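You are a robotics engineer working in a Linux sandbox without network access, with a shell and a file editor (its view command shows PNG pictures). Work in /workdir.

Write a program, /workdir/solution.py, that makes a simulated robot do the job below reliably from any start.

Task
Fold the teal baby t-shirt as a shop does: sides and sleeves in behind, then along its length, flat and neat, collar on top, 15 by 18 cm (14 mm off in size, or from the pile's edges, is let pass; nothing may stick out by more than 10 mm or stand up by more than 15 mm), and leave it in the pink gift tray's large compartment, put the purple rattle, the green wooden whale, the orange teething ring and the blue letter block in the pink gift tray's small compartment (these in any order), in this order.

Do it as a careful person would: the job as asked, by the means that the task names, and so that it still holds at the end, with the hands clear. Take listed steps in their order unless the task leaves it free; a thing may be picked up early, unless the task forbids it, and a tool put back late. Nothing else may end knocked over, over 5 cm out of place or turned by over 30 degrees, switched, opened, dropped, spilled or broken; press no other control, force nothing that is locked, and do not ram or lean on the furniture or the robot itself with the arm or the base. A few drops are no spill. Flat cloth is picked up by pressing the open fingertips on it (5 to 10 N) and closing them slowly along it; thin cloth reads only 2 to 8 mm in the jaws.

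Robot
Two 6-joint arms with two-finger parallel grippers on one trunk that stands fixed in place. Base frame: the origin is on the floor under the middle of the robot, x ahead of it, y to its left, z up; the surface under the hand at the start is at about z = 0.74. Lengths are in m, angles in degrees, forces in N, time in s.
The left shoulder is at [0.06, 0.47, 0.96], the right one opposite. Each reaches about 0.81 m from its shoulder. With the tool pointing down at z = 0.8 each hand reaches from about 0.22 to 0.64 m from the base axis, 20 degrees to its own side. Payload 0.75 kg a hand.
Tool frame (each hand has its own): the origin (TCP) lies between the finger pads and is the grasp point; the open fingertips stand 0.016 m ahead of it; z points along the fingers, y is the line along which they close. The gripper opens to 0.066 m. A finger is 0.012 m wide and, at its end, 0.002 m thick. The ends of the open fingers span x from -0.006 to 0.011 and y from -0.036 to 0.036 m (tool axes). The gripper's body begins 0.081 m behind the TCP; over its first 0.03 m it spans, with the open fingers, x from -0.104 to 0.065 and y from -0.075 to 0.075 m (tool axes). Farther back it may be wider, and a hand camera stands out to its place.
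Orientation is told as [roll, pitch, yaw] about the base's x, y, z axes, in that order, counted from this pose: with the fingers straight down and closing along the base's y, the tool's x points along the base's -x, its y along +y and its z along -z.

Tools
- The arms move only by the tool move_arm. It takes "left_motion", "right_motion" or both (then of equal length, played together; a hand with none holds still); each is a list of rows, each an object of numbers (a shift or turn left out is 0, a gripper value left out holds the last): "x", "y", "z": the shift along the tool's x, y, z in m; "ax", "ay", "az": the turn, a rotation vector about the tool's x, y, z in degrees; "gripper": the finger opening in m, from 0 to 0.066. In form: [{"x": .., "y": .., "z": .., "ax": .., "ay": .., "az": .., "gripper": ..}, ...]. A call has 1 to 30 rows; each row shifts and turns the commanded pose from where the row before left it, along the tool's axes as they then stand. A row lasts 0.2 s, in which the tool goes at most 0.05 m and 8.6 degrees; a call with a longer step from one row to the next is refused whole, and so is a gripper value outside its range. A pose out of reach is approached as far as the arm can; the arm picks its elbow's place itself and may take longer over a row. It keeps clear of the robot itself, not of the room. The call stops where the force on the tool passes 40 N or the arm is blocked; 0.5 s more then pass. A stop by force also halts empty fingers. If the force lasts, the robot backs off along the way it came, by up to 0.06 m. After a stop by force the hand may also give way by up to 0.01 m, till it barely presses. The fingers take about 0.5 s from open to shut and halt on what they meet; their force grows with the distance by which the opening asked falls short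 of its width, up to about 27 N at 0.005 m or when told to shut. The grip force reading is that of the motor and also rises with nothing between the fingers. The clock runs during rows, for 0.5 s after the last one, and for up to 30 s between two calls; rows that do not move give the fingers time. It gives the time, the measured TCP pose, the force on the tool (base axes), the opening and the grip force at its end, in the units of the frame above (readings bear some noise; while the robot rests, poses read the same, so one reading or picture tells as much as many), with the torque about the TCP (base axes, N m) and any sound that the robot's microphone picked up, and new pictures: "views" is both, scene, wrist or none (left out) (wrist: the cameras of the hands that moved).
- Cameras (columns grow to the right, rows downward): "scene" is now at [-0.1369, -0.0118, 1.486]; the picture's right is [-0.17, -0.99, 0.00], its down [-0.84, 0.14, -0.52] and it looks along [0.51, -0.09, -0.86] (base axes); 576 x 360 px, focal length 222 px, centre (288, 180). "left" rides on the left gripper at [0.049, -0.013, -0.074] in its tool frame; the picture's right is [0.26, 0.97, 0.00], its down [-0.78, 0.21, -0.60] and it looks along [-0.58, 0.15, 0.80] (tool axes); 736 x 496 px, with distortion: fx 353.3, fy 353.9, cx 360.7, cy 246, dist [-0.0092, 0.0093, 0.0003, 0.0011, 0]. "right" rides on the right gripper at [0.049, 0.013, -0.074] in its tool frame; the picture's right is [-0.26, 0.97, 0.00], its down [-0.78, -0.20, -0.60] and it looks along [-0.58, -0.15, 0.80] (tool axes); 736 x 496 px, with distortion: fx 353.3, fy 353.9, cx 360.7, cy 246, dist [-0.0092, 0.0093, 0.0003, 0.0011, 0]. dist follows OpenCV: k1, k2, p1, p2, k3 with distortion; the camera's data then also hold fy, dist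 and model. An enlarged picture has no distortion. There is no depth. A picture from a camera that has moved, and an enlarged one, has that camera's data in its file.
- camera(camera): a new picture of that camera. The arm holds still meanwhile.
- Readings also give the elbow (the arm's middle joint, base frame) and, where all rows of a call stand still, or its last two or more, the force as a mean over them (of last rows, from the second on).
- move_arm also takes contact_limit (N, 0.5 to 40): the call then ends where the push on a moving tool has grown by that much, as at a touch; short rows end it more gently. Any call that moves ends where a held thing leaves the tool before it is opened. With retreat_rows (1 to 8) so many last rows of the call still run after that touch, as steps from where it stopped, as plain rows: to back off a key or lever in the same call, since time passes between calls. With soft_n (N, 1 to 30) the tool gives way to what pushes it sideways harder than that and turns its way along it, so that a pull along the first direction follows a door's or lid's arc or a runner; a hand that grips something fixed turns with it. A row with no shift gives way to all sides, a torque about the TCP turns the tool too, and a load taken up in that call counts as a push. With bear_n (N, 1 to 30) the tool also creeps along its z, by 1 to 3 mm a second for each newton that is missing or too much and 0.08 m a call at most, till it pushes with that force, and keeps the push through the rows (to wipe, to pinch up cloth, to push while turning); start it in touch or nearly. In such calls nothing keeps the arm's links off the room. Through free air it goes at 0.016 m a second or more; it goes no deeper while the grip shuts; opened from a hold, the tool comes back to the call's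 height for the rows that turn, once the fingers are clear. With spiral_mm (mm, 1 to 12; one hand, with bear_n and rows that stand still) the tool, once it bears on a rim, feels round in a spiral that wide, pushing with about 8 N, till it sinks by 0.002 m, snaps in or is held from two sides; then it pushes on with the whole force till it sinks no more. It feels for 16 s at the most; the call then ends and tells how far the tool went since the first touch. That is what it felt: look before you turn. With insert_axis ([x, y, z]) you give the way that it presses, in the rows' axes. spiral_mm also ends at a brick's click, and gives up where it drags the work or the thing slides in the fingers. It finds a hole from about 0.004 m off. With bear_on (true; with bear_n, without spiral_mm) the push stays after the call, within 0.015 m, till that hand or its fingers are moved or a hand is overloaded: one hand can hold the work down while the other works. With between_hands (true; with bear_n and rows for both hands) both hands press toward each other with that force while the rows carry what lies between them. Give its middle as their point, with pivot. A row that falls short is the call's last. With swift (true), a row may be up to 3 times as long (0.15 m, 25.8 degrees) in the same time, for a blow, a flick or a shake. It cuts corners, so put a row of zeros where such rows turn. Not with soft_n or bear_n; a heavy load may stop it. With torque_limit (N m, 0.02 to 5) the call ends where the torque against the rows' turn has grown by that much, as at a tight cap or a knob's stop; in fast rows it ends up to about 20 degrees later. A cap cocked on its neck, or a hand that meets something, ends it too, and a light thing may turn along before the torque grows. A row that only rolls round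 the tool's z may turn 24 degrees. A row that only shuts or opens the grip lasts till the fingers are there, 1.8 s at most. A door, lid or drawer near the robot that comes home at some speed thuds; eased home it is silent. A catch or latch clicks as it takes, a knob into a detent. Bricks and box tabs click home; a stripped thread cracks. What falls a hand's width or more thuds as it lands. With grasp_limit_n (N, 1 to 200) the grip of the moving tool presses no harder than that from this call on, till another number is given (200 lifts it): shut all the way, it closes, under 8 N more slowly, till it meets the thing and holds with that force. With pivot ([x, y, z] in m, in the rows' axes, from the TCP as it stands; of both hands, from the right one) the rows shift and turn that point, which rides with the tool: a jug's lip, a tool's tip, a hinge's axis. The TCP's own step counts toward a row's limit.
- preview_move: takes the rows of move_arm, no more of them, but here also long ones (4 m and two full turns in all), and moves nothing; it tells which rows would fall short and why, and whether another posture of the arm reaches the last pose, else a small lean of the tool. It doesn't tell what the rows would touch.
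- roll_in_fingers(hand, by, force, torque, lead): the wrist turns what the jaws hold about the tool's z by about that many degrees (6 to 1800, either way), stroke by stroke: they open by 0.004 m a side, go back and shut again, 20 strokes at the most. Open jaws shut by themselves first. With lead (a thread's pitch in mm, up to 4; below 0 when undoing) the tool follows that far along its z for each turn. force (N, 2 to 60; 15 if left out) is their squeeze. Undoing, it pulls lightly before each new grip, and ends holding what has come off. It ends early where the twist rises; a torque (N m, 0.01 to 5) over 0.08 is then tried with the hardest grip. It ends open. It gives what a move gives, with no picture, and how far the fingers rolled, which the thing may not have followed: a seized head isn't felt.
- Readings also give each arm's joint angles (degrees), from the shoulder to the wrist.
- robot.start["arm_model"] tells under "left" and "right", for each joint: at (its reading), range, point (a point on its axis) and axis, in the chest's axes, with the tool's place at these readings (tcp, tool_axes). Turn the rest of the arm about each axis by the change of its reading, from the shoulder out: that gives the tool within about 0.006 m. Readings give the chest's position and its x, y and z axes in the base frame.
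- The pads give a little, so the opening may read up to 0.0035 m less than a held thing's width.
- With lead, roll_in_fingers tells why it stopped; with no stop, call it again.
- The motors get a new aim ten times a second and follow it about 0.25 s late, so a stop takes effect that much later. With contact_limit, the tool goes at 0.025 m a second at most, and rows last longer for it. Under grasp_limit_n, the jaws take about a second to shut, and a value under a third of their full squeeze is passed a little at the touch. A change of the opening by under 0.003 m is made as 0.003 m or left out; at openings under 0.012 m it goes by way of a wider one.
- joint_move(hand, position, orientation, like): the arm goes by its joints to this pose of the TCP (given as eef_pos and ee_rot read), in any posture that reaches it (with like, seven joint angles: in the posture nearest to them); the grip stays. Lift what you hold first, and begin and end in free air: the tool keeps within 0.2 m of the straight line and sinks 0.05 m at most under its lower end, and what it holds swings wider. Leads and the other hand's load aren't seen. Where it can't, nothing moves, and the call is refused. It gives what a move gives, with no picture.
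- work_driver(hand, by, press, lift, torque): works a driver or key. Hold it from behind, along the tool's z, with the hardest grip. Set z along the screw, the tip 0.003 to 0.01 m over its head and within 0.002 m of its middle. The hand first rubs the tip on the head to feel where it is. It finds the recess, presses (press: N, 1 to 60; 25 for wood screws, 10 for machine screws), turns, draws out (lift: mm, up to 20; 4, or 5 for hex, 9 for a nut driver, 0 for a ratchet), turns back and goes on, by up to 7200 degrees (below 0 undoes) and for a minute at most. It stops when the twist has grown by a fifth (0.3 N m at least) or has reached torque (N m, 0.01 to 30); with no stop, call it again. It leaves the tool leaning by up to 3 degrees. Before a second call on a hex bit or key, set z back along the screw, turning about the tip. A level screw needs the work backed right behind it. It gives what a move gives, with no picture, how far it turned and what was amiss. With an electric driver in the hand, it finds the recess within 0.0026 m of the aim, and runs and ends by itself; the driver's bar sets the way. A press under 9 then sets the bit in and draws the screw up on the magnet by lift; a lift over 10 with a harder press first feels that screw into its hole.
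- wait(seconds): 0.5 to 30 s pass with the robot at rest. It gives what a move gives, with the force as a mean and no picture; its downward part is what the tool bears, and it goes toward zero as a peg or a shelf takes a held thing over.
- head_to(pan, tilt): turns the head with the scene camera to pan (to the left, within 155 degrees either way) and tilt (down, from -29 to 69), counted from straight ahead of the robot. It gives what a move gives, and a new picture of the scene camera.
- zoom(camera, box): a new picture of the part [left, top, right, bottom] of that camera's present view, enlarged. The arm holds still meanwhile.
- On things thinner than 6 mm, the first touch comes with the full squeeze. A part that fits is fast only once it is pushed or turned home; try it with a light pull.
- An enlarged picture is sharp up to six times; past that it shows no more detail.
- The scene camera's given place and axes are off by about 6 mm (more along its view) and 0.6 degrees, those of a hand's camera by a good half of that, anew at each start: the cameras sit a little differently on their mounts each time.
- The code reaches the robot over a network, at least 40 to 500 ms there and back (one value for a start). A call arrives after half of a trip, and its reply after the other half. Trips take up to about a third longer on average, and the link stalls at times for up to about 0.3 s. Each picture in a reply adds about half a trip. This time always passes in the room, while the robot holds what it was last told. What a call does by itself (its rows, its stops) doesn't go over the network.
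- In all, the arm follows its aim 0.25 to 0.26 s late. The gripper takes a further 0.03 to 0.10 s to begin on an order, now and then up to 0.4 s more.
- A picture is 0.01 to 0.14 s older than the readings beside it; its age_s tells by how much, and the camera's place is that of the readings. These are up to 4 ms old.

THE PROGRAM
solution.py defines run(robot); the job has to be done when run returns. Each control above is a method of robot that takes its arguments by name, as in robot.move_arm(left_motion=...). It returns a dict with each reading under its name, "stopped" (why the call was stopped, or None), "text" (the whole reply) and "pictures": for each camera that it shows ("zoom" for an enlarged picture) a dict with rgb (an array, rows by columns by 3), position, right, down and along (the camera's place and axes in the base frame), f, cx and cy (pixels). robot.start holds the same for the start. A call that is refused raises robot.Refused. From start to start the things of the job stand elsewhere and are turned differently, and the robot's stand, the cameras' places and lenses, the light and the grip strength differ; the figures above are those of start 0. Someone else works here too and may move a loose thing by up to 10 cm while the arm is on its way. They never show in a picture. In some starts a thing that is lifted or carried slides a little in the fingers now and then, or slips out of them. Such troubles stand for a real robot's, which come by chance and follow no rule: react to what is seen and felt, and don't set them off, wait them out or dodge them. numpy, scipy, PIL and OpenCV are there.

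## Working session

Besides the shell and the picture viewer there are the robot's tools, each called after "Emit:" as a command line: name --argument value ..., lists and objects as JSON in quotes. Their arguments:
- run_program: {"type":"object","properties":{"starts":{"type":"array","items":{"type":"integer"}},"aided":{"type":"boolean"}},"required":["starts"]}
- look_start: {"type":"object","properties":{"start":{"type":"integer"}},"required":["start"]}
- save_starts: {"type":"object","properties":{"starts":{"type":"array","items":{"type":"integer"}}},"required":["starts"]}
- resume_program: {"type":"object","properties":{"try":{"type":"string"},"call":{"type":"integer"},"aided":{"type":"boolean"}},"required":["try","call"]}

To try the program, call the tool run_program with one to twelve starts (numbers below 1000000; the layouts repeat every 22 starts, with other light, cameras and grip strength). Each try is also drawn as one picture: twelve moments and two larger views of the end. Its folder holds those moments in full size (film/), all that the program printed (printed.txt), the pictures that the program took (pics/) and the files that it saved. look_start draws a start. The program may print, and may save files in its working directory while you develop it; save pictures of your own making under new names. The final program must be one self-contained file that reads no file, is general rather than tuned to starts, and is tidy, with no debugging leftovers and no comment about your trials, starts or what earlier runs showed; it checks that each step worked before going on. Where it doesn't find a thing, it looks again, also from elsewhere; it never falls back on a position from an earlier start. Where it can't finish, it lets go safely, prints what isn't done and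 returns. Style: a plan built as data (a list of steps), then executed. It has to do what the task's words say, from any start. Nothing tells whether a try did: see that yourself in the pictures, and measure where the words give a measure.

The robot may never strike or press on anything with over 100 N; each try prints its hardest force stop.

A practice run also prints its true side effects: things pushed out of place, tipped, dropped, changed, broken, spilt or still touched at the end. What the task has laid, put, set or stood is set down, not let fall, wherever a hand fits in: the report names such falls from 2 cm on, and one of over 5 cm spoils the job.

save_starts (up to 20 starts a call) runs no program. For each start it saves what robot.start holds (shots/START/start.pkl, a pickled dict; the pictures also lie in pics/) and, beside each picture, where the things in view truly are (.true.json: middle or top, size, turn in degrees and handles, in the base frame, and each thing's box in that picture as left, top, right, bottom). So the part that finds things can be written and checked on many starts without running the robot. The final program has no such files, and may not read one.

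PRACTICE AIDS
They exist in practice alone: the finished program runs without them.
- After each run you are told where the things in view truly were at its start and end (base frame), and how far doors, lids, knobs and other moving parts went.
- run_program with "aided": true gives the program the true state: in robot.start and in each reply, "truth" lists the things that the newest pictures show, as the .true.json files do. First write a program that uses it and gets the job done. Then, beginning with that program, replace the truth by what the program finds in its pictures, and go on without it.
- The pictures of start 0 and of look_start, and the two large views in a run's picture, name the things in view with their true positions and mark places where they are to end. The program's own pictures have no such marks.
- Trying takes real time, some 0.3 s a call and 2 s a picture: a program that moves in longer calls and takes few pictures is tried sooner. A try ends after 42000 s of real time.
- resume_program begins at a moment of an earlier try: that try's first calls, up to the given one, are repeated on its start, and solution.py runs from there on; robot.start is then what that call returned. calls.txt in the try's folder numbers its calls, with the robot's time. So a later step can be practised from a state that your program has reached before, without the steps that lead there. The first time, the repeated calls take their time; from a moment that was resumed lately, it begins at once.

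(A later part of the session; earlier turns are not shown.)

```bash
cd /workdir && ls dev && wc -l dev/core.py dev/things.py dev/cloth.py dev/job.py && cat dev/mk.sh && cat dev/core.py
```

```text
an1.py
an2.py
an3.py
an4.py
an5.py
an6.py
an7.py
an8.py
base.py
cloth.py
cloth_old.py
core.py
core_old.py
e1.py
e10.py
e11.py
e12.py
e13.py
e14.py
e2.py
e3.py
e4.py
e5.py
e6.py
e7.py
e8.py
e9.py
job.py
load.py
mk.sh
sheet.py
t1.py
things.py
  487 dev/core.py
  139 dev/things.py
  188 dev/cloth.py
  518 dev/job.py
 1332 total
#!/bin/bash
# usage: mk.sh [resume_folder calls] ; extra python for dev_setup in $EXTRA
cd /workdir
cat dev/core.py dev/things.py dev/cloth.py dev/job.py | grep -v '^    job, plan = Job(Rig(robot)), make_plan()' > solution.py
if [ -n "$1" ]; then
cat >> solution.py <<F
def dev_setup(robot):
    job, purpose = load_job(robot, '$1', $2); plan = make_plan(); plan = plan[[s[0] for s in plan].index(purpose):]
F
else
cat >> solution.py <<F
def dev_setup(robot):
    job, plan = Job(Rig(robot)), make_plan(); job.rig.robot = Counting(robot)
F
fi
cat >> solution.py <<F
    $EXTRA
    return job, plan
F
python3 -m pyflakes solution.py 2>/dev/null; python3 -c "import ast;ast.parse(open('solution.py').read())"
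from dataclasses import dataclass, field
from itertools import product

import cv2
import numpy as np
from scipy.optimize import least_squares
from scipy.spatial.transform import Rotation
import time, os, pickle  #dbg

# ---------------------------------------------------------------- geometry

TABLE = 0.74                    # height of the table top
CLOTH = TABLE + 0.004           # height of the flat shirt's edge
UP = np.array([0.0, 0.0, 1.0])
DOWN = np.diag([-1.0, 1.0, -1.0])   # tool axes with the fingers straight down
HANDS = ("left", "right")
SIDE = {"left": 1, "right": -1}
OTHER = {"left": "right", "right": "left"}


class Failure(Exception):
    """A step could not be done."""


def vec(*values):
    return np.array(values, float)


def turn(rotvec):
    return Rotation.from_rotvec(rotvec).as_matrix()


def rotvec(matrix):
    return Rotation.from_matrix(matrix).as_rotvec()


def orient(heading, tilt=0.0, roll=0.0):
    """Tool axes: fingers down, leaning by tilt toward heading, closing across it."""
    return Rotation.from_euler("ZYX", [heading, -tilt, roll], degrees=True).as_matrix() @ DOWN


def unit(degrees):
    return vec(np.cos(np.radians(degrees)), np.sin(np.radians(degrees)), 0.0)


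def bearing(direction):
    return np.degrees(np.arctan2(direction[1], direction[0]))


def wrap(angle, period=360.0):
    return (angle + period / 2) % period - period / 2


class Frame:
    """A place on the table: u runs along the angle, v to its left."""

    def __init__(self, x, y, angle):
        self.origin, self.angle = vec(x, y, TABLE), angle
        self.u, self.v = unit(angle), unit(angle + 90)

    def at(self, u, v, height=0.0):
        return self.origin + u * self.u + v * self.v + height * UP

    def carry(self, points):
        """The base coordinates of points given as rows of u, v and, if they have one, height."""
        return self.origin + points @ np.stack([self.u, self.v, UP])[:points.shape[1]]

    def local(self, points):
        offset = np.asarray(points)[..., :2] - self.origin[:2]
        return np.stack([offset @ self.u[:2], offset @ self.v[:2]], -1)

    def toward(self, goal, share):
        return Frame(*(self.origin + share * (goal.origin - self.origin))[:2],
                     self.angle + share * wrap(goal.angle - self.angle))

    def near(self, other, distance, angle):
        return np.linalg.norm(self.origin - other.origin) < distance and abs(wrap(self.angle - other.angle)) < angle
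    def __repr__(self): return 'Frame(%.4f, %.4f, %.1f)' % (*self.origin[:2], self.angle)  #dbg


def outline_distance(points, polygon):
    """Signed distance of 2D points from a closed polygon."""
    edge = np.roll(polygon, -1, 0) - polygon
    offset = points[:, None] - polygon
    share = np.clip((offset * edge).sum(-1) / (edge * edge).sum(-1), 0, 1)
    offset = offset - share[..., None] * edge
    distance = np.hypot(offset[..., 0], offset[..., 1])
    rows, nearest = np.arange(len(points)), distance.argmin(1)
    edge, offset = edge[nearest], offset[rows, nearest]
    return distance[rows, nearest] * np.sign(edge[:, 0] * offset[:, 1] - edge[:, 1] * offset[:, 0])


# -------------------------------------------------------------- kinematics

UPPER_ARM, FOREARM, HAND = 0.3059, 0.3, 0.216   # HAND: wrist to fingertips
TIP = 0.016                                     # fingertips ahead of the TCP
TOOL_IN_WRIST = np.array([[0.0, 0, 1], [0, 1, 0], [-1, 0, 0]])
STIFFNESS = vec(60, 265, 227, 14, 40, 14)       # of the joints, N m per radian


class Arm:
    """One arm. A pose is (middle of the fingertips, tool axes)."""

    def __init__(self, name, reply):
        self.name = name
        self.shoulder = vec(*reply["chest position"]) + vec(*reply["arm_model"][name]["point"][1])
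        self.errors = np.zeros(12)          # joint zeros, camera shift, camera turn
        self.command = self.reading(reply)  # as the motors count it
        self.trim = np.zeros(3)             # added to every aim, against friction and sag
        self.aim = self.command

    def reading(self, reply):
        axes = Rotation.from_euler("xyz", reply[self.name + "_ee_rot"], degrees=True).as_matrix() @ DOWN
        return vec(*reply[self.name + "_eef_pos"]) + TIP * axes[:, 2], axes

    def joints(self, pose):
        wrist = pose[0] - HAND * pose[1][:, 2] - self.shoulder
        out, span = np.hypot(wrist[0], wrist[1]), np.linalg.norm(wrist)
        azimuth = np.arctan2(wrist[1], wrist[0])
        cosine = (UPPER_ARM ** 2 + span ** 2 - FOREARM ** 2) / (2 * UPPER_ARM * span)
        upper = np.arctan2(wrist[2], out) + np.arccos(np.clip(cosine, -1, 1))
        fore = np.arctan2(wrist[2] - UPPER_ARM * np.sin(upper), out - UPPER_ARM * np.cos(upper))
        base = Rotation.from_euler("ZY", [azimuth, -fore]).as_matrix()
        hand = Rotation.from_matrix(base.T @ pose[1] @ TOOL_IN_WRIST.T).as_euler("XYX")
        return vec(azimuth, upper, fore - upper, *hand)

    def pose(self, joints):
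        azimuth, upper, fore = joints[0], joints[1], joints[1] + joints[2]
        axes = (Rotation.from_euler("ZY", [azimuth, -fore]) * Rotation.from_euler("XYX", joints[3:])).as_matrix()
        axes = axes @ TOOL_IN_WRIST
        out = UPPER_ARM * np.cos(upper) + FOREARM * np.cos(fore)
        height = UPPER_ARM * np.sin(upper) + FOREARM * np.sin(fore)
        return self.shoulder + vec(out * np.cos(azimuth), out * np.sin(azimuth), height) + HAND * axes[:, 2], axes

    def true(self, read):
        return self.pose(self.joints(read) + self.errors[:6])

    def as_read(self, true):
        return self.pose(self.joints(true) - self.errors[:6])

    def pushing(self, pose, force):
        """The aim at which the soft joints keep the fingertips at the pose while they push with the force."""
        joints = self.joints(pose)
        levers = np.array([self.pose(joints + step)[0] - self.pose(joints)[0] for step in 1e-5 * np.eye(6)]) / 1e-5
        return self.pose(joints + levers @ force / STIFFNESS)

    def reaches(self, pose):
        span = np.linalg.norm(pose[0] - HAND * pose[1][:, 2] - self.shoulder)
        return span < 0.583 and self.joints(pose)[1] > np.radians(13.5)

    def leaned(self, tip, axes, toward=None, most=48):
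        """The pose with the least further lean (outward, or toward a heading) that is in reach."""
        toward = bearing(tip - self.shoulder) if toward is None else toward
        for lean in np.arange(0, most + 0.1, 1.0):
            pose = tip, turn(np.radians(lean) * unit(toward - 90)) @ axes
            if self.reaches(pose):
                break
        return pose

    def level(self, tip, heading, most=48):
        """A pose in reach whose fingers close along the table, across the heading."""
        outward = abs(wrap(bearing(tip - self.shoulder) - heading)) < 90
        return self.leaned(tip, orient(heading), heading if outward else heading + 180, most)


# ----------------------------------------------------------------- cameras

class View:
    """A picture with its camera's corrected place and axes."""

    def __init__(self, picture, arm=None, reply=None):
        self.rgb, self.arm = picture["rgb"], arm
        self.focal = vec(picture["f"], picture.get("fy", picture["f"]))
        self.centre = vec(picture["cx"], picture["cy"])
        self.dist = np.array(picture.get("dist", np.zeros(5)), float)
        left, _, right = np.linalg.svd(np.stack([picture["right"], picture["down"], picture["along"]], 1))
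        self.given = vec(*picture["position"]), left @ right
        if arm:
            read = arm.reading(reply)
            self.joints = arm.joints(read)
            self.given = read[1].T @ (self.given[0] - read[0]), read[1].T @ self.given[1]
        self.place, self.axes = self.given

    def correct(self, errors):
        """Apply a mount's shift and turn, preceded for a hand camera by the joint zeros."""
        self.place, self.axes = self.given[0] + errors[-6:-3], turn(errors[-3:]) @ self.given[1]
        if self.arm:
            self.tool = self.arm.pose(self.joints + errors[:6])
            self.place, self.axes = self.tool[0] + self.tool[1] @ self.place, self.tool[1] @ self.axes
        return self

    def rays(self, pixels):
        flat = (np.atleast_2d(pixels) + 0.5 - self.centre) / self.focal
        if self.dist.any():
            flat = cv2.undistortPoints(flat[:, None], np.eye(3), self.dist)[:, 0]
        return np.column_stack([flat, np.ones(len(flat))])

    def meet(self, rays, height):
        rays = rays @ self.axes.T
        return self.place + rays * ((height - self.place[2]) / np.minimum(rays[:, 2], -1e-3))[:, None]

    def points(self, pixels, height):
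        return self.meet(self.rays(pixels), height)

    def pixels(self, points):
        local = (np.atleast_2d(points) - self.place) @ self.axes
        flat = local[:, :2] / np.maximum(local[:, 2:], 1e-3)
        radius2 = (flat ** 2).sum(1, keepdims=True)
        return flat * (1 + self.dist[0] * radius2 + self.dist[1] * radius2 ** 2) * self.focal + self.centre - 0.5

    def shares(self):
        """Red, green and blue shares of each pixel, and its brightness."""
        rgb = cv2.GaussianBlur(self.rgb, (0, 0), 0.8).astype(np.float32)
        total = rgb.sum(-1) + 1
        return rgb[..., 0] / total, rgb[..., 1] / total, rgb[..., 2] / total, total


def box(size):
    return np.ones((size, size), np.uint8)


def cloth_mask(view):
    red, green, blue, total = view.shares()
    mask = (green - red > 0.09) & (blue - red > 0.07) & (abs(green - blue) < 0.085) & (total > 80)
    return cv2.morphologyEx(mask.astype(np.uint8), cv2.MORPH_OPEN, box(3))


def table_mask(view):
    red, green, blue, total = view.shares()
    mask = (red - blue > 0.05) & (green - blue > 0.05) & (abs(red - green) < 0.06) & (total > 170)
    return mask.astype(np.uint8)


def cloth_edge(view, ground=None, count=150):
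    """Pixels (to a fraction) where the shirt borders on the ground, by default the table."""
    cloth = cloth_mask(view)
    ground = table_mask(view) if ground is None else ground
    outlines = [c[:, 0] for c in cv2.findContours(cloth, cv2.RETR_EXTERNAL, cv2.CHAIN_APPROX_NONE)[0]
                if cv2.contourArea(c) > 300]
    if not outlines:
        return np.zeros((0, 2))
    col, row = np.concatenate(outlines).T
    beside = cv2.dilate(cv2.erode(ground, box(3)), box(11))
    foreign = cv2.dilate(cv2.erode(1 - (cloth | ground), box(5)), box(13))
    keep = (beside[row, col] > 0) & (foreign[row, col] == 0)
    keep &= (col > 4) & (row > 4) & (col < cloth.shape[1] - 5) & (row < cloth.shape[0] - 5)
    stride = max(1, keep.sum() // count)
    col, row = col[keep][::stride], row[keep][::stride]
    if not len(col):
        return np.zeros((0, 2))
    soft = cv2.GaussianBlur(cloth.astype(np.float32), (0, 0), 2)
    normal = -np.stack([cv2.Sobel(soft, -1, 1, 0)[row, col], cv2.Sobel(soft, -1, 0, 1)[row, col]], -1)
    normal /= np.linalg.norm(normal, axis=1, keepdims=True) + 1e-9
    pixels, steps = np.column_stack([col, row]), np.arange(-3, 4.01, 0.25)
    across = (pixels[:, None] + steps[:, None] * normal[:, None]).astype(np.float32)
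    red = cv2.GaussianBlur(view.rgb[..., 0].astype(np.float32), (0, 0), 0.8)
    rise = np.maximum(np.diff(cv2.remap(red, across[..., 0], across[..., 1], cv2.INTER_LINEAR), axis=1), 0) ** 2
    return pixels + normal * (rise @ (steps[1:] - 0.125) / (rise.sum(1) + 1e-9))[:, None]


# The flat shirt's outline: u from the hem to the collar, v to the side.
HALF_SHIRT = np.array([(0.0, 0.1356), (0.2055, 0.1358), (0.1911, 0.1729), (0.2666, 0.2208), (0.2955, 0.1717),
                       (0.3151, 0.1331), (0.3475, 0.0593), (0.3585, 0.0462), (0.3474, 0.0243)])
SHIRT = np.concatenate([HALF_SHIRT, [(0.3442, 0.0)], HALF_SHIRT[::-1] * [1, -1]])
SHIRT_MIDDLE = 0.183


def fit_outline(points, polygon, guess, within=0.004):
    """The frame in which the polygon fits the points, and the share of points that lie on it."""
    state = vec(*guess.origin[:2], guess.angle)
    for scale in (0.01, within / 4):
        fit = least_squares(lambda s: outline_distance(Frame(*s).local(points), polygon) / scale, state,
                            x_scale=[0.01, 0.01, 3], loss="cauchy", max_nfev=30)
        state = fit.x
    return Frame(*state), np.mean(abs(fit.fun) < 4)


def fingertip_corners(views):
    """The outer corner of each open fingertip: (point in tool axes, pixel) pairs."""
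    brightest = np.max([cv2.GaussianBlur(view.rgb, (0, 0), 0.7).max(-1) for view in views], 0).astype(np.float32)
    view, found = views[0], []
    for side in (1, -1):
        corner = vec(0.008, 0.033 * side, 0)
        col, row = np.round(view.pixels(view.tool[0] + view.tool[1] @ corner)[0]).astype(int)
        patch = cv2.resize(brightest[row - 40:row + 40, col - 40:col + 40], None, fx=4, fy=4)
        dark = patch < (np.percentile(patch, 4) + np.percentile(patch, 50)) / 2
        count, labels, stats, _ = cv2.connectedComponentsWithStats(dark.astype(np.uint8))
        if count > 1:
            rows, cols = np.nonzero(labels == 1 + stats[1:, 4].argmax())
            score = -rows - cols * side * (0.15 if side == SIDE[view.arm.name] else 1.0)
            best = score > score.max() - 2
            found.append((corner, (vec(cols[best].mean(), rows[best].mean()) + 0.5) / 4 - 40.5 + (col, row)))
    return found


# ------------------------------------------------------------------- robot

OPEN = 0.066


def motion_row(before, after):
    """The row of move_arm that leads from a pose to (tip, axes, opening or None)."""
    shift = before[1].T @ (after[0] - TIP * after[1][:, 2] - before[0] + TIP * before[1][:, 2])
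    spin = np.degrees(rotvec(before[1].T @ after[1]))
    row = {key: round(float(value), 6) for key, value in zip(("x", "y", "z", "ax", "ay", "az"), (*shift, *spin))}
    return row if after[2] is None else {**row, "gripper": float(after[2])}


class Rig:
    """The robot, moved and read in true base coordinates."""

    def __init__(self, robot):
        self.robot, self.reply = robot, robot.start
        self.arms = {hand: Arm(hand, robot.start) for hand in HANDS}
        self.scene_errors = np.zeros(6)
        self.scene = View(robot.start["pictures"]["scene"])
        self.t0 = time.time(); self.count = 0; self.trace = []; self.truth = robot.start.get('truth')  #dbg

    def where(self, hand):
        return self.arms[hand].true(self.arms[hand].reading(self.reply))

    def force(self, hand):
        return vec(*self.reply.get(hand + "_mean force", self.reply[hand + "_contact_force"]))

    def opening(self, hand):
        return self.reply[hand + "_opening"]

    def play(self, paths, may_stop=False, **options):
        """Run {hand: [(tip, axes, opening or None), ...]}, a row each. Returns why it stopped, if it may."""
        at = {hand: self.arms[hand].command for hand in paths}
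        rows = {hand: [] for hand in paths}
        for k in range(max(map(len, paths.values()))):
            goals = {}
            for hand, path in paths.items():
                tip, axes, opening = path[min(k, len(path) - 1)]
                goals[hand] = *self.arms[hand].as_read((tip + self.arms[hand].trim, axes)), opening
            for hand, part in self.line(at, goals, 0.046, 8.4).items():
                rows[hand] += [(tip, axes, goals[hand][2]) for tip, axes, _ in part]
            at = goals
        for first in range(0, max(map(len, rows.values())), 30):
            chunks = {hand: rows[hand][first:first + 30] for hand in paths}
            motions = {hand + "_motion": [motion_row(*pair) for pair in zip([self.arms[hand].command, *chunk], chunk)]
                       for hand, chunk in chunks.items()}
            self.reply = self.robot.move_arm(**motions, **options)
            for hand, chunk in chunks.items():
                arm = self.arms[hand]
                arm.command = chunk[-1][:2]
                if self.reply["stopped"] or hand + " hand out of reach" in self.reply["text"]:
                    arm.command, arm.trim = arm.reading(self.reply), np.zeros(3)
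                tip, axes = arm.true(arm.command)
                arm.aim = tip - arm.trim, axes
            self.log_move(paths)  #dbg
            if self.reply["stopped"]:
                if may_stop:
                    return self.reply["stopped"]
                raise Failure(self.reply["stopped"].split(";")[0])
        return None

    def line(self, starts, goals, step=0.035, spin=7.5, opening=None):
        """Straight paths of equal length from starts to goals."""
        spins = {hand: rotvec(starts[hand][1].T @ goals[hand][1]) for hand in goals}
        rows = int(np.ceil(max(max(np.linalg.norm(goals[hand][0] - starts[hand][0]) / step,
                                   np.degrees(np.linalg.norm(spins[hand])) / spin, 1) for hand in goals)))
        return {hand: [(starts[hand][0] + (goals[hand][0] - starts[hand][0]) * k / rows,
                        starts[hand][1] @ turn(spins[hand] * k / rows), opening) for k in range(1, rows + 1)]
                for hand in goals}

    def go(self, *stages, step=0.035, spin=7.5, opening=None, rest=0, **options):
        """Move through the stages, each {hand: pose}, in straight lines."""
        at = {hand: self.arms[hand].aim for stage in stages for hand in stage}
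        paths = {hand: [] for hand in at}
        for stage in stages:
            for hand, path in self.line(at, {**at, **stage}, step, spin, opening).items():
                paths[hand] += path
            at.update(stage)
        return self.play({hand: path + path[-1:] * rest for hand, path in paths.items()}, **options)

    def shifted(self, hands, shift):
        return {hand: (self.arms[hand].aim[0] + shift, self.arms[hand].aim[1]) for hand in hands}

    def jaws(self, hands, openings, **options):
        return self.play({hand: [(*self.arms[hand].aim, opening) for opening in openings] for hand in hands},
                         **options)

    def untrim(self, hands):
        for hand in hands:
            self.arms[hand].trim = np.zeros(3)

    def settle(self, hands, within=0.0015, weights=(1, 1, 1), tries=3):
        """Trim the commands until the fingertips stand at their aims."""
        for _ in range(tries):
            misses = {hand: (self.arms[hand].aim[0] - self.where(hand)[0]) * weights for hand in hands}
            misses = {hand: miss for hand, miss in misses.items() if np.linalg.norm(miss) > within}
            if not misses:
                return
            for hand, miss in misses.items():
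                self.arms[hand].trim = np.clip(self.arms[hand].trim + miss, -0.015, 0.015)
            self.jaws(misses, [None])

    def turn_head(self, pan, tilt):
        self.reply = self.robot.head_to(pan=pan, tilt=tilt)
        self.scene = View(self.reply["pictures"]["scene"]).correct(self.scene_errors)

    def look(self, point, width):
        """An enlarged scene picture that spans about this width at the point."""
        rows, cols = self.scene.rgb.shape[:2]
        half = width / 2 * self.scene.focal[0] / ((point - self.scene.place) @ self.scene.axes[:, 2])
        half = np.clip(half, cols / 12, cols / 2) * vec(1, rows / cols)
        middle = np.clip(self.scene.pixels(point)[0], half, vec(cols, rows) - half)
        reply = self.robot.zoom(camera="scene", box=[int(round(v)) for v in (*(middle - half), *(middle + half))])
        self.truth = reply.get('truth') or self.truth  #dbg
        return View(reply["pictures"]["zoom"]).correct(self.scene_errors)

    def look_with(self, hand):
        picture = self.robot.camera(camera=hand)["pictures"][hand]
        return View(picture, self.arms[hand], self.reply).correct(self.arms[hand].errors)

    def calibrate(self, scene_views, hand_views, shirt):
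        """Find the arms' and cameras' errors that make all views agree on the flat shirt."""
        views = scene_views + hand_views["left"] + hand_views["right"]
        rays = [view.rays(pixels) if len(pixels) else np.zeros((0, 3))
                for view in views for pixels in [cloth_edge(view, count=70)]]
        corners = {hand: fingertip_corners(hand_views[hand]) for hand in HANDS}
        arm_spread = vec(0.012, 0.006, 0.008, 0.04, 0.025, 0.04, *[0.002] * 3, *[0.005] * 3)
        spread = np.concatenate([[0.004] * 3, [0.007] * 3, arm_spread, arm_spread])
        parts = {None: slice(3, 9), self.arms["left"]: slice(9, 21), self.arms["right"]: slice(21, 33)}

        def misfit(state, scale):
            frame, terms = Frame(*state[:3]), [state[3:] / spread]
            for view, ray in zip(views, rays):
                view.correct(state[parts[view.arm]])
                error = outline_distance(frame.local(view.meet(ray, CLOTH)), SHIRT) / scale
                terms.append(0.4 * np.sign(error) * np.sqrt(np.log1p(error ** 2)))
            for hand in HANDS:
                view = hand_views[hand][0]
                for corner, pixel in corners[hand]:
                    error = (view.pixels(view.tool[0] + view.tool[1] @ corner)[0] - pixel) / 8000 / scale
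                    terms.append(3 * np.arctan(error / 3))
            return np.concatenate(terms)

        state = np.concatenate([shirt.origin[:2], [shirt.angle], np.zeros(30)])
        for scale in (0.015, 0.004, 0.0012):
            state = least_squares(misfit, state, args=(scale,), x_scale=[0.01, 0.01, 1, *spread], max_nfev=8).x
        misfit(state, scale)
        shirt = Frame(*state[:3])
        agreement = [np.mean(abs(outline_distance(shirt.local(view.meet(ray, CLOTH)), SHIRT)) < 0.004)
                     for view, ray in zip(views, rays) if len(ray)]
        self.scene_errors = state[parts[None]]
        self.scene.correct(self.scene_errors)
        for arm in self.arms.values():
            arm.errors, arm.trim = state[parts[arm]], np.zeros(3)
            arm.aim = arm.true(arm.command)
        self.note('calib', shirt, np.round(agreement, 2), [len(r) for r in rays], '\n ', np.round(state[3:9] * ([1000] * 3 + [57.3] * 3), 1), *[np.round(a.errors * ([57.3] * 6 + [1000] * 3 + [57.3] * 3), 1) for a in self.arms.values()])  #dbg
        return agreement
#dbg{
    def note(self, *a):
        with open('log.txt', 'a') as f: print('#', *a, file=f)
    def log_move(self, hs):
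        import inspect
        names = [f.function for f in inspect.stack(0)[2:6] if f.function not in ('play', 'go', 'jaws', '<lambda>')]
        o = '%-9s w%.0f t%.1f' % (names[0][:9], time.time()-self.t0, self.reply['time'])
        for h in hs:
            a = self.arms[h]; p, R = self.where(h)
            o += ' | %s %s e%s r%s F%s o%.1f g%.0f' % (h[0], np.round(p*1000).astype(int), np.round((p-a.aim[0])*1000).astype(int), np.round(np.degrees(rotvec(R@a.aim[1].T))).astype(int), np.round(self.force(h)).astype(int), self.opening(h)*1000, self.reply[h+'_grasp_force'])
        extra = [l for l in self.reply['text'].split('\n') if not l.startswith(('left_', 'right_', 'time', 'chest', 'head', 'left joints', 'right joints'))]
        with open('log.txt', 'a') as f: print(o, self.reply['stopped'] or '', *[e[:200] for e in extra if not self.reply['stopped']], file=f)
        with open('trace.pkl', 'ab') as f: pickle.dump((names[0], {k: v for k, v in self.reply.items() if k not in ('pictures', 'truth')}, {h: (a.command, a.aim, a.trim, a.errors) for h, a in self.arms.items()}, self.scene_errors), f)
    def keep(self, view, tag):
        self.count += 1; cv2.imwrite('d%03d_%s.jpg' % (self.count, tag), view.rgb[..., ::-1], [cv2.IMWRITE_JPEG_QUALITY, 95])
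        with open('views.pkl', 'ab') as f: pickle.dump((self.count, tag, {k: (v.name if k == 'arm' and v else v) for k, v in view.__dict__.items() if k != 'rgb'}), f)
        return view
    def snap(self, tag, point, width=0.55): return self.keep(self.look(point, width), tag)
    def snap_hand(self, tag, hand): return self.keep(self.look_with(hand), tag + '_' + hand[0])
    def shirt_truth(self, frame):
        t = self.thing('shirt')
        if t: self.note('truth top %.3f' % t['top_z'], 'corners', *[np.round(frame.local(p) * 1000).astype(int) for p in t['corners']], 'own', *[np.round([*frame.local(p) * 1000, p[2] * 1000 - 740]).astype(int) for p in t['own_corners']], 'neck', np.round(frame.local(t['neck']) * 1000).astype(int))
    def lean(self, R): return round(float(np.degrees(np.arccos(np.clip(-R[2, 2], -1, 1)))))
    def thing(self, name):
        for t in self.truth or []:
            if t['name'].endswith(name): return t
#dbg}


#dbg{
def start_no(): return int(os.getcwd().split('start')[-1].split('_')[0])
def run_no(): return int(os.path.basename(os.getcwd()).split('_')[0])
#dbg}
```

```bash
cd /workdir && cat dev/cloth.py
```

```text
# ------------------------------------------------------------- basic moves

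def park(rig, hands, opening=None):
    rig.untrim(hands)
    rig.go({hand: (vec(0.3, 0.46 * SIDE[hand], 0.97), orient(0)) for hand in hands}, step=0.04, opening=opening)


def withdraw(rig, hands):
    """Lift the hands and park them, the one nearer to the robot first."""
    rig.untrim(hands)
    aims = {hand: rig.arms[hand].aim for hand in hands}
    rig.go({hand: rig.arms[hand].leaned(vec(*tip[:2], max(tip[2], TABLE + 0.11)), axes)
            for hand, (tip, axes) in aims.items()}, step=0.02)
    if len(hands) > 1:
        first = min(hands, key=lambda hand: aims[hand][0][0])
        rig.go(rig.shifted([first], vec(0, 0.14 * SIDE[first], 0.03)), step=0.04)
    park(rig, hands)


def lower(rig, poses, heights, opening=None):
    """Bring the hands down over their poses in stages, trimming away what they miss sideways."""
    def above(height):
        return {hand: rig.arms[hand].leaned(tip + height * UP, axes) if height > 0.05 else (tip + height * UP, axes)
                for hand, (tip, axes) in poses.items()}
    rig.go(above(0.085), above(heights[0]), opening=opening)
    for height in heights[1:]:
        for hand in poses:
            arm = rig.arms[hand]
            arm.trim = np.clip(arm.trim + 0.8 * (arm.aim[0] - rig.where(hand)[0]) * (1, 1, 0), -0.012, 0.012)
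        rig.go(above(height), step=0.01)


def press(rig, poses, force):
    """Press the fingertips down: lightly first, then in full from the height at which they have come to rest."""
    def pushing(push):
        return {hand: rig.arms[hand].pushing(pose, -push * UP) for hand, pose in poses.items()}
    rig.go(poses, pushing(3), step=0.006, rest=1)
    poses = {hand: (tip + UP * np.clip(rig.where(hand)[0][2] - tip[2] - 0.001, -0.003, 0.006), axes)
             for hand, (tip, axes) in poses.items()}
    rig.go(pushing(force), step=0.006, rest=1)


# ------------------------------------------------------------- cloth moves

def slide(rig, frame, goal, spots, force=4):
    """Press the open hands on the cloth at {hand: (u, v, height)} and slide it from its frame to the goal."""
    def poses(at):
        return {hand: rig.arms[hand].level(at.at(*spot), at.angle - 45 * SIDE[hand]) for hand, spot in spots.items()}
    goal = frame.toward(goal, 1.05)     # the cloth trails a little
    start, end = poses(frame), poses(goal)
    lower(rig, start, [0.035, 0.017], OPEN)
    press(rig, start, force)
    offsets = {hand: rig.where(hand)[0] - start[hand][0] for hand in spots}
    rig.go(*[{hand: rig.arms[hand].pushing((tip + offsets[hand] * UP, axes), -force * UP)
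              for hand, (tip, axes) in poses(frame.toward(goal, k)).items()} for k in (1 / 3, 2 / 3, 1)],
           step=0.012, spin=3)
    misses = {hand: (end[hand][0] + offsets[hand] - rig.where(hand)[0]) * (1, 1, 0) for hand in spots}
    rig.go({hand: (rig.arms[hand].aim[0] + misses[hand], rig.arms[hand].aim[1]) for hand in spots}, step=0.012)
    withdraw(rig, list(spots))


def pinch(rig, grasps, width, force):
    """Pinch up an edge with each hand, {hand: (point for the inner finger, outward direction, tool axes)}."""
    poses = {hand: (point + out * width / 2, axes) for hand, (point, out, axes) in grasps.items()}
    lower(rig, poses, [0.036, 0.02, 0.009], width)
    press(rig, poses, force)
    for h in grasps: rig.snap_hand('press', h)  #dbg
    for _ in range(3):
        start = max(map(rig.opening, grasps))
        if not rig.jaws(grasps, [*np.arange(start - 0.005, 0.008, -0.005), 0.0, 0.0], may_stop=True):
            break
    rig.untrim(grasps)
    rig.go({hand: (rig.where(hand)[0] + 0.018 * UP, axes) for hand, (_, axes) in poses.items()}, step=0.01)
    for h in grasps: rig.snap_hand('shut', h)  #dbg
    check_hold(rig, grasps)


def check_hold(rig, hands):
    for hand in hands:
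        if rig.opening(hand) < 0.0006:
            raise Failure(f"the {hand} hand holds no cloth")


def rolled(axes, out, degrees):
    """The axes turned so that the finger on the outward side stands lower."""
    return turn(np.radians(degrees) * np.cross(UP, out)) @ axes


def carry_over(rig, ends, apex, rows=18):
    """Take the pinched cloth along arches to the end poses."""
    paths = {}
    for hand, (last, end_axes) in ends.items():
        first, axes = rig.arms[hand].aim
        rise, paths[hand] = apex * np.linalg.norm(last - first) / 2, []
        for k in np.linspace(0, 1, rows + 1)[1:]:
            share = (1 - np.cos(np.pi * k)) / 2
            tip = first + (last - first) * share + UP * rise * np.sin(np.pi * k)
            paths[hand].append((*rig.arms[hand].leaned(tip, axes @ turn(rotvec(axes.T @ end_axes) * share)), None))
    rig.play(paths)
    check_hold(rig, ends)


# -------------------------------------------------------- seeing the shirt

def search(rig, point, width):
    """Scene pictures to look for a thing in: round the point, then all over the table, then with the head turned."""
    yield rig.look(point, width)
    yield rig.look(vec(0.45, 0.03, TABLE), 1.4)
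    for pan in (20, -20):
        rig.turn_head(pan, HEAD_TILT)
        view = rig.look(vec(0.45, 0.016 * pan, TABLE), 1.0)
        rig.turn_head(0, HEAD_TILT)
        yield view


def cloth_middle(view):
    count, labels, stats, _ = cv2.connectedComponentsWithStats(cloth_mask(view))
    if count < 2:
        return None
    rows, cols = np.nonzero(labels == 1 + stats[1:, 4].argmax())
    return view.points(vec(cols.mean(), rows.mean()), CLOTH)[0]


def folded_outline(folds):
    """The shirt's outline, cut along the folds {side: (slope, offset)}."""
    polygon = SHIRT
    for side, line in folds.items():
        beyond, cut = side * polygon[:, 1] - np.polyval(line, polygon[:, 0]), []
        for k, point in enumerate(polygon):
            if beyond[k] * beyond[k - 1] < 0:
                cut.append(point + (polygon[k - 1] - point) * beyond[k] / (beyond[k] - beyond[k - 1]))
            if beyond[k] <= 0:
                cut.append(point)
        polygon = np.array(cut)
    return polygon


def find_shirt(rig, folds):
    """The frame of the shirt, flat but for the folds, with its origin in the middle of the hem."""
    for view in search(rig, vec(0.46, 0.02, TABLE), 0.75):
        rig.keep(view, 'shirt')  #dbg
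        middle, edge = cloth_middle(view), cloth_edge(view, count=250)
        if middle is None or len(edge) < 40:
            continue
        fits = [fit_outline(view.points(edge, CLOTH), folded_outline(folds),
                            Frame(*(middle - SHIRT_MIDDLE * unit(angle))[:2], angle), 0.008) for angle in (0, -25, 25)]
        shirt, share = max(fits, key=lambda fit: fit[1])
        rig.note('shirt', shirt, round(share, 2))  #dbg
        if share > 0.6:
            return shirt
    raise Failure("the shirt is not to be seen lying flat")


def measure_fold(rig, guess, folds, side):
    """The shirt's frame as its other half shows it, and the line of the fold on this side (None if hidden)."""
    view = rig.look(guess.at(0.17, 0), 0.6)
    rig.keep(view, 'fold')  #dbg
    points, shirt = view.points(cloth_edge(view, count=400), CLOTH), guess
    outline = folded_outline({other: line for other, line in folds.items() if other != side})
    for _ in range(2):
        half = points[side * shirt.local(points)[:, 1] < 0.02]
        if len(half) > 20:
            shirt, share = fit_outline(half, outline, shirt, 0.006)
    u, v = shirt.local(points).T
    on_fold = (side * v > 0.04) & (u > 0.02) & (u < 0.31)
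    seen = on_fold.sum() > 20 and np.ptp(u[on_fold]) > 0.15
    line = np.polyfit(u[on_fold], side * v[on_fold], 1) if seen else None
    rig.note('fold', side, shirt, round(share, 2), len(points), None if line is None else (np.round(np.polyval(line, [0.03, 0.24]), 4), np.round([u[on_fold].min(), u[on_fold].max()], 2)))  #dbg
    return shirt, line


def measure_pack(view, guess, height):
    """The folded shirt's frame, with the origin in the middle of its near end, and its length and width."""
    points = view.points(cloth_edge(view, 1 - cloth_mask(view), 400), height)
    if len(points) < 40:
        raise Failure("the folded shirt is not to be seen")
    u, v = guess.local(points).T
    v = v - (v.min() + v.max()) / 2
    flanks = [(side * v > 0.04) & (u > u.min() + 0.025) & (u < u.max() - 0.035) for side in (1, -1)]
    if min(flank.sum() for flank in flanks) < 5:
        raise Failure("the shirt does not lie as a pack")
    pack = Frame(*guess.origin[:2], guess.angle + np.degrees(np.mean([np.polyfit(u[k], v[k], 1)[0] for k in flanks])))
    u, v = pack.local(points).T
    middle = np.mean([np.median(v[flank]) for flank in flanks])
    end = np.median(u[(abs(v - middle) < 0.05) & (u < u.min() + 0.03)])
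    return Frame(*pack.at(end, middle)[:2], pack.angle), u.max() - end, np.ptp(v)
```

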